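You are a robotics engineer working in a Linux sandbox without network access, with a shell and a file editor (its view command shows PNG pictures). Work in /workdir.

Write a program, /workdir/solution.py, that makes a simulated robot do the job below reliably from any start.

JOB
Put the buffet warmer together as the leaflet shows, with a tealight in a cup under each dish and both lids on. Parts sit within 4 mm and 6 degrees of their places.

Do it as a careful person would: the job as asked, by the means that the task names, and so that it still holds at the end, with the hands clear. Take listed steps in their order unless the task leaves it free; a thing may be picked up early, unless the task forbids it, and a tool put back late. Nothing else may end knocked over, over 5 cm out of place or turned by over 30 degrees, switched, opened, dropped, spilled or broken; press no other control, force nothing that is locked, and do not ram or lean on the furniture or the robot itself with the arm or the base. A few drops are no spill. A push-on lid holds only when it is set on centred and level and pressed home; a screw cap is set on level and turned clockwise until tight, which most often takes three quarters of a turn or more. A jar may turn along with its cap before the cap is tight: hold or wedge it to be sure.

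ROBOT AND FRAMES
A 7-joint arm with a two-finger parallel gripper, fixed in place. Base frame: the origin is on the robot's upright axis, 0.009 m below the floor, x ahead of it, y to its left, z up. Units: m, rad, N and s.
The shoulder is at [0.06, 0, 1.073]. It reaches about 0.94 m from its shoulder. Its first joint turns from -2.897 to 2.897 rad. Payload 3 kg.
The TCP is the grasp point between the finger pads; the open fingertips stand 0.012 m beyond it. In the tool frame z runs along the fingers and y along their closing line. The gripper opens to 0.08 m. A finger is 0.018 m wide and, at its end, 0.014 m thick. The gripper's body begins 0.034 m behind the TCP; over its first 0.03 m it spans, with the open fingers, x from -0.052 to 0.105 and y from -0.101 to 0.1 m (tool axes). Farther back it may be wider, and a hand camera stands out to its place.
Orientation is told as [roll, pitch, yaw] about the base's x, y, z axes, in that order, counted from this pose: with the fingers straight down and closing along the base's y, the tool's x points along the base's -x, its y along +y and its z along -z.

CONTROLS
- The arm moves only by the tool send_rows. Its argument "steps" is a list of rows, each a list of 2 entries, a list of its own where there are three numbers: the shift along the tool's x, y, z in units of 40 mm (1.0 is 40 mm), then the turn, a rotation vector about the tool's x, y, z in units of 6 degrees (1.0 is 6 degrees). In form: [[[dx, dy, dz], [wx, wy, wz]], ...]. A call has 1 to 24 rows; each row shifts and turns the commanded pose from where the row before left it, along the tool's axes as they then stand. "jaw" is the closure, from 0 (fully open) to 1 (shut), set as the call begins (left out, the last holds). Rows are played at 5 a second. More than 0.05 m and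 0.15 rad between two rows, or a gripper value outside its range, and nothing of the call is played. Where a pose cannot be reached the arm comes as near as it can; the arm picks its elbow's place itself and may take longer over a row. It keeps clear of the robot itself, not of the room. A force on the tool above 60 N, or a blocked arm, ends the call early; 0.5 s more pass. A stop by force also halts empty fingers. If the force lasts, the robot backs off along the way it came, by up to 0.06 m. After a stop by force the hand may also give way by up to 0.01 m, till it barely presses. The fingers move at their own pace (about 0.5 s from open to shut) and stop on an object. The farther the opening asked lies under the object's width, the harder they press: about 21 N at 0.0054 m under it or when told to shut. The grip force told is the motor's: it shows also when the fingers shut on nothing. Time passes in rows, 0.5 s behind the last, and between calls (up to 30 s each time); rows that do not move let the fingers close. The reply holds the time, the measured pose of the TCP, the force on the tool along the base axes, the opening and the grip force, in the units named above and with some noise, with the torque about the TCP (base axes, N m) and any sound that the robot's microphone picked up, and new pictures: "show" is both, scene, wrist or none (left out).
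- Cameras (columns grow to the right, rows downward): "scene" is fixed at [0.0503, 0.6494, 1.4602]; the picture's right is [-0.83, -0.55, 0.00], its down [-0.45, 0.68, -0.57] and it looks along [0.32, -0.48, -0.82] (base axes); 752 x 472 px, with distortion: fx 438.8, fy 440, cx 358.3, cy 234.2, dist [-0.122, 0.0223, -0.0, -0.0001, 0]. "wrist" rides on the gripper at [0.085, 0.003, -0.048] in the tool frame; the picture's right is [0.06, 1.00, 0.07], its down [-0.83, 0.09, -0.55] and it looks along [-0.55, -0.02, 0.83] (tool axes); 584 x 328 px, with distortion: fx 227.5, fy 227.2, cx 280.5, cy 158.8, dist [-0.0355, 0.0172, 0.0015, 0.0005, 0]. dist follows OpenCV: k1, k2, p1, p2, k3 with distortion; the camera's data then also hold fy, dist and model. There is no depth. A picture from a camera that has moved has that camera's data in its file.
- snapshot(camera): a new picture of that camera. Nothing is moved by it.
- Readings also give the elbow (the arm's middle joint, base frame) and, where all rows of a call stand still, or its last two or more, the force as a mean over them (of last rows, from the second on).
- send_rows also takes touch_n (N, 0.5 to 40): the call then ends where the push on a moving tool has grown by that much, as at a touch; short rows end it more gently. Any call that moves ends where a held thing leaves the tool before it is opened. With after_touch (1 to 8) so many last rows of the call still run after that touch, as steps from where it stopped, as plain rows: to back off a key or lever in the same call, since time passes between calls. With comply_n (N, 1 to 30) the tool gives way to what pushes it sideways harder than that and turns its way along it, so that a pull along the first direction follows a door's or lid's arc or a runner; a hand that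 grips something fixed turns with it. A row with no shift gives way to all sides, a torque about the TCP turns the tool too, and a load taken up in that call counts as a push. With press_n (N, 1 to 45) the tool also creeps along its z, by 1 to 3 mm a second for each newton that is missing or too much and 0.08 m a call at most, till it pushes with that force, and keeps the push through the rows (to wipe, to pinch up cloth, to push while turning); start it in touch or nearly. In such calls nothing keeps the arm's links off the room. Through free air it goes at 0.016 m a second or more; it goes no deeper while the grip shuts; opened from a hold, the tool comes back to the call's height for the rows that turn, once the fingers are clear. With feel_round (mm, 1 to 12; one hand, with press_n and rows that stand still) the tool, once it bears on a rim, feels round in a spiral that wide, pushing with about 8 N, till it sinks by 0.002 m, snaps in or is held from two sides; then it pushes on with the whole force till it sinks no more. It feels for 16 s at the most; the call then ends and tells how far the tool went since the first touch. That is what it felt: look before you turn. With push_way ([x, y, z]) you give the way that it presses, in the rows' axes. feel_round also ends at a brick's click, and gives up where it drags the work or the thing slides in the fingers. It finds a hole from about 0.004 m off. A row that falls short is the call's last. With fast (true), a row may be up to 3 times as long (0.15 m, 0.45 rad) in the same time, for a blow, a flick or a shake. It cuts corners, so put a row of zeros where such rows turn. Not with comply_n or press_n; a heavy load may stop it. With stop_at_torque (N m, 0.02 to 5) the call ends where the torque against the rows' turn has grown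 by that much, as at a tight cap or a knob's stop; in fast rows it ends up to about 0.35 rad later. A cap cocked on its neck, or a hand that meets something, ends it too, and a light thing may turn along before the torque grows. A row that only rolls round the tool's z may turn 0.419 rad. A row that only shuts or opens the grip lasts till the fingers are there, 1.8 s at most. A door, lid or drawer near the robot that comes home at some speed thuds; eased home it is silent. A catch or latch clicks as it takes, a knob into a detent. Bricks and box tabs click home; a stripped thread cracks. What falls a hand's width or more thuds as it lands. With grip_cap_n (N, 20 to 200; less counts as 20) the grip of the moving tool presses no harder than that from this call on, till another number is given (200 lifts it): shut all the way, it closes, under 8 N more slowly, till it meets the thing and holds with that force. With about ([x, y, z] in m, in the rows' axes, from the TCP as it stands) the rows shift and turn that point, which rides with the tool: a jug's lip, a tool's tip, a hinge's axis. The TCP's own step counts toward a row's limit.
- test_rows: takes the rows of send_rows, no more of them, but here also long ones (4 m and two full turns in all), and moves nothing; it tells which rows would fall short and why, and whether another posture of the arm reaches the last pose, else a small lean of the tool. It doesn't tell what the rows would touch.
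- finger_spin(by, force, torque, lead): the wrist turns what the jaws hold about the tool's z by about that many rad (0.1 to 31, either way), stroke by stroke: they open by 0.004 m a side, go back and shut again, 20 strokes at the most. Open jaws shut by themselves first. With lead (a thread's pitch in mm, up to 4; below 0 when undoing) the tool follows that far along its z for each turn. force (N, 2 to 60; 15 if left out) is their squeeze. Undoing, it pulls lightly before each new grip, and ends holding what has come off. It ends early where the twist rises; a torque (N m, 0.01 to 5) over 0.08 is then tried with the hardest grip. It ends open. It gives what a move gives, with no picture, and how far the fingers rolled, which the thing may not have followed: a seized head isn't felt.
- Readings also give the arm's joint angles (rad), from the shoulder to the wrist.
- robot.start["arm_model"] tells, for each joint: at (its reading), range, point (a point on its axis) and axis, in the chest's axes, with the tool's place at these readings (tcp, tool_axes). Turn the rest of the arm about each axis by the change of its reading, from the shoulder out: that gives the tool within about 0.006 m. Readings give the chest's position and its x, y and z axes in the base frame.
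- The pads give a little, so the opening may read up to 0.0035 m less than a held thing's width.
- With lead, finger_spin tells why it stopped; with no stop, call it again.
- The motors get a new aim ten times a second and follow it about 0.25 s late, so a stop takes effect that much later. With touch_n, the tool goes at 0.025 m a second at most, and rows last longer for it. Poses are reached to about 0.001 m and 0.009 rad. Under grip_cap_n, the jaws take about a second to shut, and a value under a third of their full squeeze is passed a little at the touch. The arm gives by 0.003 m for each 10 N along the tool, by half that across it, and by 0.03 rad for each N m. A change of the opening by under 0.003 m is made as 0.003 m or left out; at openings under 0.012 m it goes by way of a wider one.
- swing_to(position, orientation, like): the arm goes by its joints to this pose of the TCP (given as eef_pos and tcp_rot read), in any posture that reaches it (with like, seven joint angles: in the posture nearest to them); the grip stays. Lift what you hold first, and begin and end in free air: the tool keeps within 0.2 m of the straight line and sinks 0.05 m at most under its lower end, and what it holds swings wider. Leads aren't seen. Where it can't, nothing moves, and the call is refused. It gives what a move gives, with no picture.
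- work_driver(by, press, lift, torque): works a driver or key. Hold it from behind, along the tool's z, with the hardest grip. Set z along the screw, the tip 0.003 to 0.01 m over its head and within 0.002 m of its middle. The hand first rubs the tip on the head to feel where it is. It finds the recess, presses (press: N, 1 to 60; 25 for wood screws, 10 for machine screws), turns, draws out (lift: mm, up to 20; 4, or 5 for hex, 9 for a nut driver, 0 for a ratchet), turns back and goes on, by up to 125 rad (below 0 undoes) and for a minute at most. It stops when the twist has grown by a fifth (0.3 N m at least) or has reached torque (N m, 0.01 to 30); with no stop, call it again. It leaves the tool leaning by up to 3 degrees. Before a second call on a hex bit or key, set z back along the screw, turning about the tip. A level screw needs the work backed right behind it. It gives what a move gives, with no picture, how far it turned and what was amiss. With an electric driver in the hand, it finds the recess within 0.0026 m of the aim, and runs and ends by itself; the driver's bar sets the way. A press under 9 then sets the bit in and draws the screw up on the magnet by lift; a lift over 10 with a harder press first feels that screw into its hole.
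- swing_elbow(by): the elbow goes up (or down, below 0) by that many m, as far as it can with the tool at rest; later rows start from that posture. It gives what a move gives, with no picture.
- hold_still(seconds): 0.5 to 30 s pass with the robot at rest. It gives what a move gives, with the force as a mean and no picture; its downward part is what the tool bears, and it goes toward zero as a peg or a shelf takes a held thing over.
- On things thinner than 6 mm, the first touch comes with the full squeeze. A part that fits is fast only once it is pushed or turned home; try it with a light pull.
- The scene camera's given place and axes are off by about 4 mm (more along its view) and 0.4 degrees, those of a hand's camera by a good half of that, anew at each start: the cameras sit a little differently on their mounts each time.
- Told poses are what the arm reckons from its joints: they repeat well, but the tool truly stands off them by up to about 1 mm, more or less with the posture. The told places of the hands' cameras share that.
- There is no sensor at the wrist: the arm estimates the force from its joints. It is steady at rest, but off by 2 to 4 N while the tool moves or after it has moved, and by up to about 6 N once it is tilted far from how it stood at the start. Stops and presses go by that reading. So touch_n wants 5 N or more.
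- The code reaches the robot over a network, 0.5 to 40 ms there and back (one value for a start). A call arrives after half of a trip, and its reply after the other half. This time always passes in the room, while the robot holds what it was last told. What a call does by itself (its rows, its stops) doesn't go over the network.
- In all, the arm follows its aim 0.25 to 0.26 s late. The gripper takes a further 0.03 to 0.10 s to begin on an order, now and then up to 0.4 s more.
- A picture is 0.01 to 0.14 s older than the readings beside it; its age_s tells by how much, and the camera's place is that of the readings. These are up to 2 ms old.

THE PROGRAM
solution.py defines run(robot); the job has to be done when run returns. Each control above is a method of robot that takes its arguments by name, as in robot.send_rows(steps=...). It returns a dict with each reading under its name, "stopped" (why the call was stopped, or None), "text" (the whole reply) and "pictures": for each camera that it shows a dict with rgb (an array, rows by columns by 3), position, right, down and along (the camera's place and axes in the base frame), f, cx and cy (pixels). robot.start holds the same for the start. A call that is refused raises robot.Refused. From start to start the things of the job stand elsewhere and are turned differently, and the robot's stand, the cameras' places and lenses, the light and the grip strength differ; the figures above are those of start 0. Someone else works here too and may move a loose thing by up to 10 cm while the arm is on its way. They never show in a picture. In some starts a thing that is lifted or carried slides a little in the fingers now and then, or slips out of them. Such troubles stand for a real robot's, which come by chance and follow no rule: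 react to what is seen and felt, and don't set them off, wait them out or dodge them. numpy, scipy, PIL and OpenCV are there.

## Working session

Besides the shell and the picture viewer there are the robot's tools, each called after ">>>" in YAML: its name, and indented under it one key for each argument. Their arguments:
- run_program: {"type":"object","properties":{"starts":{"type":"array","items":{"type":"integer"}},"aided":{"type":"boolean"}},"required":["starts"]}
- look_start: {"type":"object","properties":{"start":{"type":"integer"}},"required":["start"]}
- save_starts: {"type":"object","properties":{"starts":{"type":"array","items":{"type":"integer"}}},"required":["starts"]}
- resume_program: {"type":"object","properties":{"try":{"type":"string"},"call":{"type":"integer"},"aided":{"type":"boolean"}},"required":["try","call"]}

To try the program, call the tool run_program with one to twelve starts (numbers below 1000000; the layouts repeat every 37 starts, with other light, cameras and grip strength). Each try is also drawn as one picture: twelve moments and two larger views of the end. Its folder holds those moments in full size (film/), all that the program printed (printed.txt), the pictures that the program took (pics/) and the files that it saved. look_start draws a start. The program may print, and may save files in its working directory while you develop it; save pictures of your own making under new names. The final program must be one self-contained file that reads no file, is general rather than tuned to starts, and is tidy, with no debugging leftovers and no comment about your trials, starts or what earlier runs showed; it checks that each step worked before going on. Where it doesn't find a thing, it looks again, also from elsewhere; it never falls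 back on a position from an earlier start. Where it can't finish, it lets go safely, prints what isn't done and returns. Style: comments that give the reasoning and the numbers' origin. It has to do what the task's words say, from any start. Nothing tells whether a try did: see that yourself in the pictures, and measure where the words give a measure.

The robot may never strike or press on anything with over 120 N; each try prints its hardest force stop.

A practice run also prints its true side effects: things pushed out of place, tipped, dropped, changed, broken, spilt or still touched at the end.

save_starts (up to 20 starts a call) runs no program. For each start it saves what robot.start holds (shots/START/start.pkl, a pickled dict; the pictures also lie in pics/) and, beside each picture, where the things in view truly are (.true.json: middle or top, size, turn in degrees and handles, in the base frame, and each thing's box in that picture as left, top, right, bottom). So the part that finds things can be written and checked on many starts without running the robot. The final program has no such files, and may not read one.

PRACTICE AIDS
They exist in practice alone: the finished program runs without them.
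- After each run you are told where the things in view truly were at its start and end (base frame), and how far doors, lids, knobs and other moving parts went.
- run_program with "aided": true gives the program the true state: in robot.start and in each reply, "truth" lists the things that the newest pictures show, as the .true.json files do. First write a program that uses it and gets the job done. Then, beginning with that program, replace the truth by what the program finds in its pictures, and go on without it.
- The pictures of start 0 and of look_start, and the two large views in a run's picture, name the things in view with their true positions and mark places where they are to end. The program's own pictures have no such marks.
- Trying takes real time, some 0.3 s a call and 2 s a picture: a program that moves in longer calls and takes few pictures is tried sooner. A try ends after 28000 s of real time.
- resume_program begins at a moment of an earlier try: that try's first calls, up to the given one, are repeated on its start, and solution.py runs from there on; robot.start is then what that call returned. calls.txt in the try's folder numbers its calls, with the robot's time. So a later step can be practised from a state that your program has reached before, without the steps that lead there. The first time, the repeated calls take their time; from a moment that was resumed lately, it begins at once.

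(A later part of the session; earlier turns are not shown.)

```bash
cd /workdir/dev; cat src/20_vision.py src/30_search.py
```

```text
# ------------------------------------------------------------------ seeing

# Lightness and two colour differences. The steel frame is often as light as the table,
# so colour counts for more than it would in plain RGB.
OPPONENT = np.array([[0.33, 0.34, 0.33], [1.0, -1.0, 0.0], [0.3, 0.3, -0.6]], np.float32)


class Mount:
    """How a camera truly sits against its told pose, in the camera's own axes."""

    def __init__(self, doubt_m, doubt_rad):
        self.error = np.zeros(6)
        self.doubt = np.repeat([doubt_m, doubt_rad], 3)


class View:
    """A picture with its camera. `hiders` are what rode with the hand when it was taken."""

    def __init__(self, picture, mount, hiders=()):
        self.rgb = np.asarray(picture["rgb"], np.uint8)
        self.image = cv2.GaussianBlur(self.rgb.astype(np.float32) @ OPPONENT.T, (0, 0), 0.6)
        axes = np.column_stack([picture["right"], picture["down"], picture["along"]])
        self.told = Pose(picture["position"], Rotation.from_matrix(axes).as_matrix())
        self.focal = np.array([picture["f"], picture.get("fy", picture["f"])])
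        self.centre = np.array([picture["cx"], picture["cy"]])
        self.dist = np.array(picture.get("dist", np.zeros(5)), float)
        self.size = np.array(self.rgb.shape[1::-1])
        self.mount = mount
        self.hiders = list(hiders)

    @property
    def pose(self):
        return self.told @ Pose(self.mount.error[:3], turn(self.mount.error[3:]))

    def project(self, points):
        """Pixels of these points; far outside the picture for what the lens cannot see."""
        local = self.pose.inv() @ points
        depth = np.maximum(local[..., 2], 1e-4)
        x, y = local[..., 0] / depth, local[..., 1] / depth
        r2 = x * x + y * y
        k1, k2, p1, p2, k3 = self.dist
        gain = 1 + r2 * (k1 + r2 * (k2 + r2 * k3))
        bent = np.stack([x * gain + 2 * p1 * x * y + p2 * (r2 + 2 * x * x),
                         y * gain + 2 * p2 * x * y + p1 * (r2 + 2 * y * y)], -1)
        # Well beyond the picture's corners the distortion formula folds back.
        bent[r2 > 1.5 * np.sum((self.size / 2 / self.focal) ** 2)] = -9
        return bent * self.focal + self.centre

    def inside(self, pixels, border=2):
        return ((pixels >= border) & (pixels <= self.size - 1 - border)).all(-1)

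    def sample(self, pixels, image=None, mode=cv2.INTER_LINEAR):
        image = self.image if image is None else image
        return cv2.remap(image, pixels.astype(np.float32), None, mode, borderMode=cv2.BORDER_REPLICATE)

    @cached_property
    def cues(self):
        """For each pixel: the edge through it (a complex number at twice its angle) and darkness."""
        slope = (cv2.Sobel(self.image, -1, 1, 0) + 1j * cv2.Sobel(self.image, -1, 0, 1)) / 4
        light = self.image[..., 0]
        edge = np.sum(slope ** 2, -1) / (light + 30) ** 2
        # Faint and strong edges count alike, down to twice the grain's slope of about 0.015.
        edge /= cv2.GaussianBlur(np.abs(edge), (0, 0), 1.5) + 0.03 ** 2
        dark = np.clip(2 - 2.5 * self.rgb.max(-1) / np.percentile(self.rgb.max(-1), 70), -0.5, 0.5)
        return cv2.GaussianBlur(np.dstack([edge.real, edge.imag, dark]).astype(np.float32), (0, 0), 1.1)


class Sighting:
    """The edge samples of one part that one view shows, and the edges found beside them."""

    def __init__(self, part, view, others):
        self.part, self.view = part, view
        edges, R, eye = part.shape.edges, part.pose.R, view.pose.p
        points = part.pose @ (edges[:, :3] * part.scale)
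        face, side = edges[:, 6:9] @ R.T, edges[:, 9:12] @ R.T
        face_seen = np.sum(face * (eye - points), 1) > 0
        side_seen = np.sum(side * (eye - points), 1) > 0
        close_up = (face_seen | side_seen) & (norm(part.middle() - eye) < 0.145)
        keep = np.choose(edges[:, 13].astype(int), (face_seen, face_seen != side_seen, close_up))
        keep = np.flatnonzero(keep & view.inside(view.project(points), 4))
        keep = keep[~part.blocks(points[keep], eye, -0.2 * MM)]
        for other in list(others) + view.hiders:
            if other is not part and len(keep):
                keep = keep[~other.blocks(points[keep], eye, 1.5 * MM)]
        self.index = keep
        self.shade = edges[keep, 12].copy()
        # Beyond a silhouette lies the way of both normals; beyond a crease, that of the side.
        self.outward = edges[keep, 9:12] + edges[keep, 6:9] * (face_seen != side_seen)[keep, None]
        rays = unit(points[keep] - eye)
        self.on_dark = np.zeros(len(keep), bool)
        for other in others:
            if other is not part and other.name in ("panel", "base") and len(keep):
                self.on_dark |= other.blocks(points[keep], points[keep] + 0.4 * rays, 1.5 * MM)
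        self.on_dark &= self.shade < 0
        self.shade[self.on_dark] = 0

    def points(self):
        return self.part.pose @ (self.part.shape.edges[self.index, :3] * self.part.scale)

    def match(self, reach):
        """Look up to `reach` pixels to each side of every sample for the edge that it stands for."""
        view, points, R = self.view, self.points(), self.part.pose.R
        pixels = view.project(points)
        along = view.project(points + 1e-4 * self.part.shape.edges[self.index, 3:6] @ R.T) - pixels
        # An edge that points at the camera is crowded into few pixels and counts for less.
        self.worth = np.clip(norm(along) * 50 / 4, 0.05, 1)
        along = unit(along)
        # The true edges are rounded, so from close by they may lie 0.6 mm off the model's.
        self.slack = np.maximum(0.9, 0.6 * MM * view.focal[0] / norm(points - view.pose.p))
        across = along[:, ::-1] * (1, -1)
        outward = view.project(points + 1e-4 * self.outward @ R.T) - pixels
        across *= np.where(np.sum(across * outward, 1) < 0, -1, 1)[:, None]
        steps = np.arange(-reach - 1, reach + 1.01, 0.5)
        line = pixels[:, None] + steps[:, None] * across[:, None]
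        profile = sum(view.sample(line + k * along[:, None], mode=cv2.INTER_CUBIC) for k in (-1.3, 0, 1.3)) / 3
        slope = profile[:, 2:] - profile[:, :-2]
        strength = norm(slope) / (profile[..., 0].mean(1, keepdims=True) + 30)
        strength[slope[..., 0] * self.shade[:, None] > 0] = 0
        left, mid, right = strength[:, :-2], strength[:, 1:-1], strength[:, 2:]
        steps = steps[2:-2]
        merit = np.sqrt(np.minimum(mid, 0.1)) * np.exp(-0.5 * (steps / (0.8 * reach)) ** 2)
        merit[(mid < left) | (mid <= right)] = 0
        best = np.arange(len(mid)), merit.argmax(1)
        a, b, c = left[best], mid[best], right[best]
        self.miss = steps[best[1]] + 0.25 * np.clip((c - a) / (2 * b - a - c + 1e-9), -1, 1)
        self.strength = np.where(merit[best] > 0, b, 0)
        self.across = across
        self.found = pixels + self.miss[:, None] * across
        # Grain makes slopes of about 0.01 a pixel; true edges reach 0.03 and more.
        self.sure = np.clip((self.strength - 0.008) / 0.022, 0, 1)

    def residuals(self):
        """Pixels by which each sample misses its edge, and their change with its place."""
        points = self.points()
        pixels = self.view.project(points[:, None] + 1e-5 * np.vstack([np.zeros(3), np.eye(3)]))
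        miss = np.sum((pixels - self.found[:, None]) * self.across[:, None], -1)
        return points, miss[:, 0], (miss[:, 1:] - miss[:, :1]) / 1e-5


def sight(parts, views, others):
    found = [Sighting(part, view, others) for part in parts for view in views]
    return [s for s in found if len(s.index) >= 6]


def fit(parts, views, others, doubt, reaches=(5, 4, 3, 2, 1.5), about=None, calibrate=False):
    """Move the parts so that their edges lie on those in the views (Gauss-Newton).

    `doubt` holds how far each of the six coordinates may be off at the outset: shift and turn
    in base axes, or in the frame `about`. With `calibrate`, the parts' common size and the
    camera's mounting are fitted along with them.
    """
    count, mount = 6 * len(parts), views[0].mount
    stiffness = np.r_[np.resize(doubt, count), 0.05, mount.doubt] ** -2.0
    drift = np.r_[np.zeros(count + 1), mount.error]
    size = count + 7 if calibrate else count
    for k, reach in enumerate(reaches):
        if k % 2 == 0:
            sightings = sight(parts, views, others)
        for s in sightings:
            s.match(reach)
        for _ in range(2):
            normal, pull = np.diag(stiffness), stiffness * drift
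            for s in sightings:
                points, miss, slope = s.residuals()
                pivot, eye = about or Pose(s.part.pose.p), s.view.pose
                arm = points - pivot.p
                jacobian = np.hstack([slope @ pivot.R, np.cross(arm, slope) @ pivot.R,
                                      np.sum(slope * arm, 1, keepdims=True),
                                      -slope @ eye.R, -np.cross(points - eye.p, slope) @ eye.R])
                # Edges are found to about half a pixel; strays fade out by the square.
                weight = s.sure * s.worth / (1 + (miss / (0.2 * reach ** 1.7 + 0.3)) ** 2) ** 2 / 0.5 ** 2
                where = np.r_[6 * parts.index(s.part) + np.arange(6), count + np.arange(7)]
                normal[np.ix_(where, where)] += jacobian.T @ (jacobian * weight[:, None])
                pull[where] += jacobian.T @ (weight * miss)
            step = -np.linalg.solve(normal[:size, :size], pull[:size])
            drift[:size] += step
            for part, move in zip(parts, step[:count].reshape(-1, 6)):
                pivot = about or Pose(part.pose.p)
                part.pose = part.pose.turned(pivot.R @ move[3:], pivot.p).shifted(pivot.R @ move[:3])
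                part.scale *= 1 + (step[count] if calibrate else 0)
            mount.error = drift[count + 1:].copy()


def support(part, views, others):
    """The share of the part's visible edges that the views confirm; None if too few are in sight.

    Dark, light and plain edges count alike, so that a dish cannot pass for a lid without a knob.
    """
    hits, total = np.zeros((2, 3))
    for s in sight([part], views, others):
        s.match(2.5)
        worth = s.worth * np.where(s.on_dark, 0.3, 1)
        group = part.shape.edges[s.index, 12].astype(int) + 1
        hits += np.bincount(group, worth * s.sure * np.clip(1.5 - np.abs(s.miss) / s.slack, 0, 1), 3)
        total += np.bincount(group, worth, 3)
    if total.sum() < 12:
        return None
    return float(np.average(hits / (total + 1), weights=np.minimum(total, 20)))


def locate(part, views, others, doubt, about=None, sinks=()):
    """The best fit of a part near its pose, and the share of its edges that bears it out.

    Rims have two edges a few millimetres apart, and a fit may take one for the other. So unless
    it is plainly right it is begun anew from either side, and has to do clearly better there.
    It is also begun from each of the `sinks` lower down.
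    """
    about = about or part.pose
    # Starts that move no edge by a millimetre, 50 mm from the pivot, would end the same.
    nudges = 0.75 * np.diag(doubt)[doubt * np.repeat([1, 0.05], 3) > MM]
    best, pose = 0.0, part.pose
    starts = [about @ Pose(nudge[:3], turn(nudge[3:])) @ about.inv() @ part.pose for nudge in (*nudges, *-nudges)]
    for start in [part.pose] + starts + [part.pose.shifted(-sink * Z) for sink in sinks]:
        trial = part.moved_to(start)
        fit([trial], views, others, doubt, about=about)
        share = support(trial, views, others)
        if share is None and start is part.pose and not len(sinks):
            return part.pose, None
        if (share or 0) > best + 0.04:
            best, pose = share, trial.pose
        if best > 0.85:
            break
    return pose, best

# --------------------------------------------------------------- searching

class Volume:
    """What several views say about the space over a rectangle, in level layers of square cells.

    An edge that truly lies in a layer falls on the same cells from every view and adds up;
    edges at other heights are smeared out.
    """

    def __init__(self, views, middle, half, cell=3 * MM):
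        self.views, self.middle, self.cell = views, middle, cell
        xs, ys = (np.arange(-h, h, cell) for h in half)
        self.grid = middle @ np.dstack([*np.meshgrid(xs, ys), np.zeros((len(ys), len(xs)))])
        self.layers = {}

    def layer(self, k):
        if k not in self.layers:
            total, seen = 0, 0
            for view in self.views:
                pixels = view.project(self.grid + k * self.cell * Z).astype(np.float32)
                cues = view.sample(pixels, view.cues)
                edge = cues[..., 0] + 1j * cues[..., 1]
                # A slope s in the picture is the slope a*s + b*conj(s) in the layer.
                by_y, by_x = np.gradient(pixels[..., 0] + 1j * pixels[..., 1])
                a, b = by_x.conj() + 1j * by_y.conj(), by_x + 1j * by_y
                level = a * a * edge + 2 * a * b * np.abs(edge) + b * b * edge.conj()
                level *= np.abs(edge) / (np.abs(level) + 1e-9)
                inside = view.inside(pixels)
                total += np.stack([level.real, level.imag, cues[..., 2]]) * inside
                seen += inside.astype(np.float32)
            self.layers[k] = total / (seen + 0.5)
        return self.layers[k]

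    def template(self, shape, scale, R):
        """Cells (counted from under the part's middle), cues and weights that a part turned by R shows."""
        R = self.middle.R.T @ R
        edges, skin = shape.edges, shape.skin @ R.T * scale
        foot = np.r_[skin[:, :2].mean(0), skin[:, 2].min()]
        upper = (np.abs(edges[:, 3:6] @ R[2]) < 0.6) & ((edges[:, 6:9] + edges[:, 9:12]) @ R[2] > 0.3)
        edges = edges[upper][::max(1, upper.sum() // 48)]
        along = edges[:, 3:6] @ (R[0] + 1j * R[1])
        weight = -along ** 2 / np.abs(along) ** 2 / len(edges)
        for cue, points, weights in ((0, edges[:, :3], weight.real), (1, edges[:, :3], weight.imag),
                                     (2, shape.dark, np.full(len(shape.dark), 0.4 / max(1, len(shape.dark))))):
            for cell, w in zip(np.rint((points @ R.T * scale - foot) / self.cell).astype(int), weights):
                if abs(w) * len(edges) > 0.2:
                    yield cell, cue, w

    def candidates(self, name, scale, turns, heights, count):
        """The best places for a part whose lowest point is at one of these heights over the middle."""
        shape, (rows, columns) = SHAPES[name], self.grid.shape[:2]
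        best = np.full((rows, columns), -1, np.float32)
        choice = np.zeros((rows, columns, 2), int)
        for t, R in enumerate(turns):
            terms = [(dz, cue, w, np.s_[max(0, -dy):rows - max(0, dy), max(0, -dx):columns - max(0, dx)],
                      np.s_[max(0, dy):rows - max(0, -dy), max(0, dx):columns - max(0, -dx)])
                     for (dx, dy, dz), cue, w in self.template(shape, scale, R)]
            for k in np.unique(np.rint(np.array(heights) / self.cell).astype(int)):
                score = np.zeros_like(best)
                for dz, cue, w, to, source in terms:
                    cv2.scaleAdd(self.layer(k + dz)[cue][source], w, score[to], score[to])
                choice[score > best] = t, k
                np.maximum(best, score, out=best)
        peaks = np.argwhere(best == ndimage.maximum_filter(best, 7))
        found = []
        for row, column in peaks[np.argsort(-best[tuple(peaks.T)])[:count]]:
            t, k = choice[row, column]
            skin = shape.skin @ turns[t].T * scale
            foot = np.r_[skin[:, :2].mean(0), skin[:, 2].min()]
            pose = Pose(self.grid[row, column] + k * self.cell * Z - foot, turns[t])
            found.append((best[row, column], Part(name, pose, scale)))
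        return found


def stances(name, leans=(0,), cell=3 * MM):
    """Turns of a part, so closely spaced that its outline is never more than a cell off."""
    shape = SHAPES[name]
    step = 1.5 * cell / norm(shape.skin[:, :2]).max()
    yaws = np.arange(0, shape.period, step) if shape.period else [0]
    tilts = [lean * heading(way) for lean in leans
             for way in np.linspace(0, 2 * np.pi, 8 if lean else 1, endpoint=False)]
    return [turn(tilt) @ turn(yaw * Z) for tilt in tilts for yaw in yaws]
```

```bash
cd /workdir/dev; cat src/40_arm.py src/50_plan.py
```

```text
# --------------------------------------------------------------------- arm

DOWN = np.diag([-1.0, 1.0, -1.0])       # the tool's axes at roll, pitch and yaw 0
ROW_SHIFT, ROW_TURN, ROWS_PER_CALL = 0.04, np.radians(6), 24
STILL = [[0, 0, 0], [0, 0, 0]]
FULL_OPENING = 0.08


class Setback(Exception):
    """A step did not go as planned; it may be tried again."""


def hand_pose(p, yaw, lean=0.0, roll=0.0):
    """The hand with its camera looking along `yaw`; `lean` points the fingers that way too."""
    return Pose(p, turn(yaw * Z) @ turn(roll * X) @ turn(-lean * Y) @ DOWN)


def split_turn(R):
    """The yaw of an upright hand and the shortest tilt from it to R, in that hand's axes."""
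    axis = np.cross(-Z, R[:, 2])
    tilt = unit(axis) * np.arctan2(norm(axis), -R[2, 2])
    plumb = turn(-tilt) @ R
    return bearing(-plumb[:, 0]), tilt @ plumb


def shortfall(room, least, ample):
    """A cost for having less room than is ample; infinite below the least."""
    return np.inf if room < least else max(0.0, (ample - room) / (ample - least)) ** 2


class Arm:
    """Moves the tool along straight lines and keeps the latest readings."""

    def __init__(self, robot):
        self.robot = robot
        model = robot.start["arm_model"]
        point, axis = np.array(model["point"]), unit(model["axis"])
        self.limits = np.array(model["range"])
        self.shoulder = point[1] + robot.start["chest position"]
        upper, fore, hand = point[3] - point[1], point[5] - point[3], model["tcp"] - point[5]
        self.links = norm(upper), norm(fore)
        self.cranks = np.arccos(unit(upper) @ axis[2]), np.arccos(unit(fore) @ axis[4])
        self.wrist = hand @ axis[6], norm(np.cross(hand, axis[6]))
        self.loaded = False
        self.take(robot.start)
        self.camera = self.pose.inv() @ robot.start["pictures"]["wrist"]["position"]

    def take(self, reply):
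        self.reply = reply
        self.pose = Pose(reply["eef_pos"], Rotation.from_euler("xyz", reply["tcp_rot"]).as_matrix() @ DOWN)
        self.force = np.array(reply["contact_force"], float)
        self.opening = reply["gripper_width"]
        self.joints = np.array(reply["joint angles"], float)

    def posture(self, pose):
        """Joint angles for a pose, with the elbow straight up, and how much reach is left."""
        (upper, fore), z = self.links, pose.R[:, 2]
        forearm = unit((pose.p - self.shoulder) * (1, 1, 0))
        # The wrist is cranked toward the forearm, whose direction in turn depends on the wrist.
        for _ in range(8):
            crank = unit(forearm - z * (forearm @ z))
            wrist = pose.p - self.wrist[0] * z - self.wrist[1] * crank - self.shoulder
            span, out = norm(wrist), heading(bearing(wrist))
            bend = np.arccos(np.clip((span ** 2 - upper ** 2 - fore ** 2) / (2 * upper * fore), -1, 1))
            q2 = (np.arccos(wrist[2] / span) - self.cranks[0]
                  - np.arctan2(fore * np.sin(bend), upper + fore * np.cos(bend)))
            q4 = bend + sum(self.cranks)
            forearm = out * np.sin(q2 + q4) + Z * np.cos(q2 + q4)
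        hinge, level = unit(np.cross(forearm, z)), np.cross(Z, out)
        q5 = np.arctan2(np.cross(level, hinge) @ forearm, level @ hinge)
        q7 = np.arctan2(np.cross(hinge, pose.R[:, 1]) @ z, hinge @ pose.R[:, 1])
        middle = self.limits[6].mean()
        q = np.array([bearing(wrist), q2, 0, q4, q5, np.arccos(forearm @ z), middle + wrap(q7 - middle)])
        return q, upper + fore - span

    def strain(self, pose):
        """A cost for poses near the arm's limits; infinite for those beyond them."""
        q, spare = self.posture(pose)
        to_stop = np.minimum(q - self.limits[:, 0], self.limits[:, 1] - q).min()
        # Joints 5 and 7 line up where joint 6 is 0; near there the wrist may flip over.
        return (shortfall(spare, 2 * MM, 14 * MM) + shortfall(to_stop, 0.08, 0.3)
                + shortfall(q[5], 0.15, 0.35) + shortfall(1.5 - abs(q[4]), 0, 0.6))

    def spin(self, pose):
        """The hand's yaw, counted so that the last joint need not pass its stop."""
        middle = bearing(pose.p - self.shoulder) - self.limits[6].mean()
        return middle + wrap(split_turn(pose.R)[0] - middle)

    def between(self, a, b, stride=0.04, twist=0.12):
        """Poses from a (left out) to b, at most a stride and a twist apart."""
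        yaws = self.spin(a), self.spin(b)
        tilts = split_turn(a.R)[1], split_turn(b.R)[1]
        swing = np.hypot(yaws[1] - yaws[0], norm(tilts[1] - tilts[0]))
        count = int(np.ceil(max(norm(b.p - a.p) / stride, swing / twist, 1e-6)))
        return [Pose(a.p + s * (b.p - a.p),
                     turn((yaws[0] + s * (yaws[1] - yaws[0])) * Z) @ DOWN
                     @ turn(tilts[0] + s * (tilts[1] - tilts[0])))
                for s in np.arange(1, count + 1) / count]

    def play(self, poses, rest=1, show=None, **options):
        """Run through these poses, one a row. Returns why the arm stopped early, or None."""
        rows = []
        for a, b in zip([self.pose] + poses, poses):
            step = a.inv() @ b
            rows.append([(step.p / ROW_SHIFT).tolist(), (rotvec(step.R) / ROW_TURN).tolist()])
        rows += [STILL] * rest
        while rows:
            steps, rows = rows[:ROWS_PER_CALL], rows[ROWS_PER_CALL:]
            if show and not rows:
                options["show"] = show
            self.take(self.robot.send_rows(steps=steps, **options))
            if self.reply["stopped"]:
                break
        return self.reply["stopped"]

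    def move(self, *goals, stride=0.04, twist=0.12, **options):
        poses = []
        for a, b in zip((self.pose,) + goals, goals):
            poses += self.between(a, b, stride, twist)
        return self.play(poses, **options)

    def check_hold(self):
        # The thinnest hold, a panel between the very tips, reads 2 mm.
        if self.loaded and self.opening < 0.8 * MM:
            raise Setback("the part slipped out of the fingers")

    def go(self, goal, **options):
        """A move through free air: it has to arrive, and with its load."""
        if norm(goal.p - self.pose.p) > 2 * MM or norm(rotvec(goal.R @ self.pose.R.T)) > 0.02:
            stopped = self.move(goal, **options)
            self.check_hold()
            # At full stretch the arm may fall a little short without having met anything.
            if norm(goal.p - self.pose.p) > (6 * MM if stopped else 20 * MM):
                raise Setback(f"the hand fell short of its aim ({stopped or 'out of reach'})")

    def settle(self, goal, point):
        """Bring a point that rides with the hand to within 0.4 mm of where the goal puts it.

        The joints stick until their aim is about 1 mm or 0.009 rad ahead, so the error is fed
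        back a few times, and turns below that are made up for by shifting.
        """
        local = goal.inv() @ point
        for _ in range(5):
            error = point - self.pose @ local
            askew = norm(rotvec(goal.R @ self.pose.R.T)) > 0.008
            if not askew and norm(error * (1, 1, 0.5)) < 0.4 * MM:
                break
            if self.move(goal if askew else self.pose.shifted(error), stride=0.01):
                break

    def unwind(self):
        """Swing back to the usual posture if the wrist has flipped over."""
        usual = self.posture(self.pose)[0]
        if self.strain(self.pose) < np.inf and norm((self.joints - usual)[4:]) > 1.8:
            angles = Rotation.from_matrix(self.pose.R @ DOWN).as_euler("xyz")
            self.take(self.robot.swing_to(position=self.pose.p.tolist(), orientation=angles.tolist(),
                                          like=usual.tolist()))

    def grip(self, opening, rest=3, **options):
        self.play([], rest, jaw=float(np.clip(1 - opening / FULL_OPENING, 0, 1)), **options)



# ---------------------------------------------------------------- planning

# The leaflet's steps. `places` are the seats in the carrier's frame (mm), `entry` is how far a
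# part sinks into its seat, and `ledge` how high above its foot the fingertips have to stay to
# clear the carrier by 2 mm: fingers that rest on it would drag it along as they open.
Step = namedtuple("Step", "name count carrier places yaw entry ledge")
STEPS = {step.name: step for step in (
    Step("cup", 2, "base", ((57, 0, 9), (-57, 0, 9)), 0, 4, 5),
    Step("tealight", 2, "cup", ((0, 0, 3.8),), 0, 12, 13),
    Step("panel", 2, "base", ((122, 0, 8.7), (-122, 0, 8.7)), np.pi / 2, 18, 20),
    Step("frame", 1, "base", ((0, 0, 107.2),), 0, 10, 0),
    Step("dish", 2, "frame", ((57, 0, -44.6), (-57, 0, -44.6)), 0, 47, 49),
    Step("lid", 2, "dish", ((0, 0, 43.7),), 0, 6, 8),
)}

# The boards that the parts come on are not modelled, only how high they and their holders are.
BOARD, HOLDERS = 8 * MM, 24 * MM

# `hand` is the tool's pose in the part's frame.
Grip = namedtuple("Grip", "hand width opening cost")
Plan = namedtuple("Plan", "part grip seat cost")


class Seat(namedtuple("Seat", "carrier place")):
    """A place on a carrier. It moves with that, but is always taken to be level."""

    @property
    def pose(self):
        return upright(self.carrier.pose.p, self.carrier.pose.yaw) @ self.place


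def finger_boxes(opening):
    """Lower and upper corners of boxes around a finger, in tool axes with y taken unsigned."""
    boxes = [((-9, 0, -4), (9, 14, 12)), ((-10, 8, -10), (10, 18, -4)),
             ((-10, 12, -16), (10, 22, -10)), ((-11, 12, -34), (11, 26, -16))]
    return np.array(boxes) * MM + opening / 2 * Y


def body_boxes(camera):
    """The gripper's body in three tiers, the wrist, the block on its back, the stalk and the camera."""
    fixed = [((-21, 0, -50), (21, 102, -34)), ((-26, 0, -70), (26, 102, -50)),
             ((-32, 0, -105), (32, 102, -70)), ((-46, 0, -250), (46, 46, -102)),
             ((-52, 0, -84), (-30, 16, -44)), ((30, 0, -95), (80, 10, -62))]
    housing = np.array([((-10, 0, -30), (12, 21, 4)), ((12, 0, -30), (23, 21, -5))])
    return np.vstack([np.array(fixed) * MM, housing * MM + camera * (1, 0, 1)])


def distances(points, hand, boxes):
    """How near the points come to each of these boxes of the hand."""
    local = hand.inv() @ points
    local[:, 1] = np.abs(local[:, 1])
    gaps = np.maximum(boxes[:, 0] - local[:, None], local[:, None] - boxes[:, 1])
    return norm(np.maximum(gaps, 0)).min(0, initial=1.0)


def tightness(gaps):
    """A cost for small gaps beside the fingers; steep under 2.5 mm, which sight and arm may use up."""
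    return shortfall(gaps.min(), 0.5 * MM, 6 * MM) + sum(2 * shortfall(gap, 0.5 * MM, 2.5 * MM) for gap in gaps)


def hull_points(boxes):
    """Points on the lower faces of these boxes, on both sides of the hand."""
    points = np.vstack([lattice(np.linspace(a[0], b[0], 4), np.linspace(a[1], b[1], 4), b[2])
                        for a, b in boxes / MM])
    return np.vstack([points, points * (1, -1, 1)])


def tip_points(opening):
    reach = opening / 2 + 14 * MM
    return np.array(list(product((-9 * MM, 9 * MM), (-reach, 0, reach), (12 * MM,))))


def holds(name):
    """Where a part can be held: the fingertips' place (mm), the hand's yaw, the width and a cost."""
    around, both = np.radians(np.arange(0, 360, 10)), (0, np.pi)

    def across(width, *depths):
        # The pads are 18 mm wide, so they still cover the diameter from 6 mm off it.
        return [(off * heading(yaw) + z * Z, yaw, width, cost + abs(off) / 12)
                for yaw, off, (z, cost) in product(around, (0, -6, 6), depths)]

    if name == "cup":           # as deep as the surface under it allows, or else by its wall
        walls = [(22.5 * heading(yaw + side + np.pi / 2) + 5 * Z, yaw, 4.5, 0.7) for yaw in around for side in both]
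        return across(48, (2.5, 0)) + walls
    if name == "tealight":      # the tips must stay above the cup's rim, so it falls the last 4 mm
        return across(38, (10, 0), (15, 1.5))
    if name == "lid":
        return [((0, 0, 18), yaw, 23, 0) for yaw in around]
    if name == "panel":         # between the tabs; less deep where the other panel stands close
        return [((x, 0, z), yaw, 3, cost + abs(x) / 20) for yaw in both for x in (0, -10, 10)
                for z, cost in ((69, 0), (76, 0.1), (82, 0.4), (86, 1))]
    if name == "frame":         # across a handle, where the pads bear its weight without twisting
        return [((x, 0, 6), yaw + np.pi / 2, 8, 0) for yaw in both for x in (-136, 136)]
    # A dish is pinched across its rim, which is 13 mm wide with the wall.
    rims = [(48, 0, np.pi / 2), (-48, 0, np.pi / 2), (0, 56.5, 0), (0, -56.5, 0)]
    return [((x, y, 41.5), yaw + along, 13, abs(y) / 200) for yaw in both for x, y, along in rims]


def grips(part):
    """All grips of a part, the plainest first. Leaning gains reach or room but costs accuracy."""
    options = [(cost + 2.5 * abs(lean) + (14 - spare) / 20, tips, yaw, width, lean, spare)
               for (tips, yaw, width, cost), lean, spare
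               in product(holds(part.name), np.radians(np.arange(-40, 41, 5)), (14, 6))]
    for cost, tips, yaw, width, lean, spare in sorted(options, key=lambda option: option[0]):
        tips, width = np.array(tips) * MM * part.scale, width * MM * part.scale
        centre = tips + (12 * np.cos(lean) + 9 * abs(np.sin(lean))) * MM * Z
        yield Grip(hand_pose(centre, yaw, lean), width, width + spare * MM, cost)


def release(part, hand, width):
    """Where, counted from its seat, a part has to be let go because the fingertips can go no lower."""
    fall = max(0.0, STEPS[part.name].ledge * MM * part.scale - (hand @ tip_points(width))[:, 2].min())
    if part.name != "dish":
        return Pose(fall * Z)
    # Swinging out of the pinch, a dish would jolt the frame sideways; so its far rim rests first.
    out = unit(hand.p * (1, 1, 0)).round()
    near_rim, far_rim = ((side * out * FLANGE[:3] + FLANGE[3] * Z) * MM * part.scale for side in (1, -1))
    return Pose().turned(np.cross(out, Z) * fall / norm(near_rim - far_rim), far_rim)


class Planner:
    """Chooses grips and heights of travel that keep the hand clear of all that is known."""

    def __init__(self, arm, table, obstacles):
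        self.arm, self.table = arm, table
        self.points = np.vstack([part.skin() for part in obstacles] + [np.zeros((0, 3))])
        self.body = body_boxes(arm.camera)
        self.hull = hull_points(self.body)

    def cost(self, hand, opening, bound, fingers_up=0.0):
        """How tight and awkward a pose of the hand is. The count is given up at the bound."""
        near = self.points[norm(self.points - hand.p) < 0.17]
        terms = (
            lambda: 0.06 * (self.arm.spin(hand) - bearing(hand.p - self.arm.shoulder)) ** 2,
            lambda: shortfall((hand @ tip_points(opening))[:, 2].min() - self.table, 0, 1.5 * MM),
            lambda: shortfall((hand @ self.hull)[:, 2].min() - self.table - BOARD, 5 * MM, 25 * MM),
            lambda: 2 * shortfall(distances(near, hand, self.body).min(), 2 * MM, 12 * MM),
            lambda: tightness(distances(near, hand.shifted(fingers_up * Z), finger_boxes(opening))),
            lambda: self.arm.strain(hand))
        total = 0.0
        for term in terms:
            total += term()
            if total >= bound:
                return np.inf
        return total

    def best(self, part, seats, tried, bound=np.inf):
        """The cheapest way to take the part and put it on one of the seats, if any; unlike those tried."""
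        best = None
        period = part.shape.period or np.pi / 6
        seats = [Seat(carrier, place.turned(yaw * Z))
                 for carrier, place in seats for yaw in np.arange(0, 6.28, period)]
        for grip in grips(part):
            if grip.cost >= bound:
                break
            hand = part.pose @ grip.hand
            # A tilted part is best taken across its level diameter.
            cost = grip.cost + 2 * abs(hand.R[2, 1])
            cost += sum(norm(hand.p - old.p) < 0.015 and abs(hand.R[:, 1] @ old.R[:, 1]) > 0.8 for old in tried)
            cost += self.cost(hand, grip.opening, bound - cost)
            if cost < bound and not seats:
                best, bound = Plan(part, grip, None, cost), cost
            for seat in seats if cost < bound else ():
                there = seat.pose @ release(part, grip.hand, grip.width) @ grip.hand
                total = cost + self.cost(there, grip.width + 10 * MM, bound - cost, 7 * MM)
                if total < bound and self.can_carry(hand, there):
                    best, bound = Plan(part, grip, seat, total), total
        return best

    def can_carry(self, a, b):
        height = max(a.p[2], b.p[2]) + 0.1
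        way = self.arm.between(a.at_height(height), b.at_height(height), 0.1, 0.4)
        return all(self.arm.strain(pose) < np.inf for pose in way)

    def travel_height(self, a, b, load=np.zeros((0, 3))):
        """The least height of the tool at which it and its load pass 25 mm over everything."""
        riders = np.vstack([self.hull, tip_points(self.arm.opening), load])
        height = self.table
        for pose in [a] + self.arm.between(a, b, 0.02, 0.1):
            points = pose @ riders
            under = np.full(len(points), self.table + HOLDERS)
            pairs = cKDTree(points[:, :2]).sparse_distance_matrix(self.plan_view, 0.03, output_type="ndarray")
            np.maximum.at(under, pairs["i"], self.points[pairs["j"], 2])
            height = max(height, np.max(under - points[:, 2]) + pose.p[2] + 25 * MM)
        return height

    @cached_property
    def plan_view(self):
        return cKDTree(self.points[:, :2])
```

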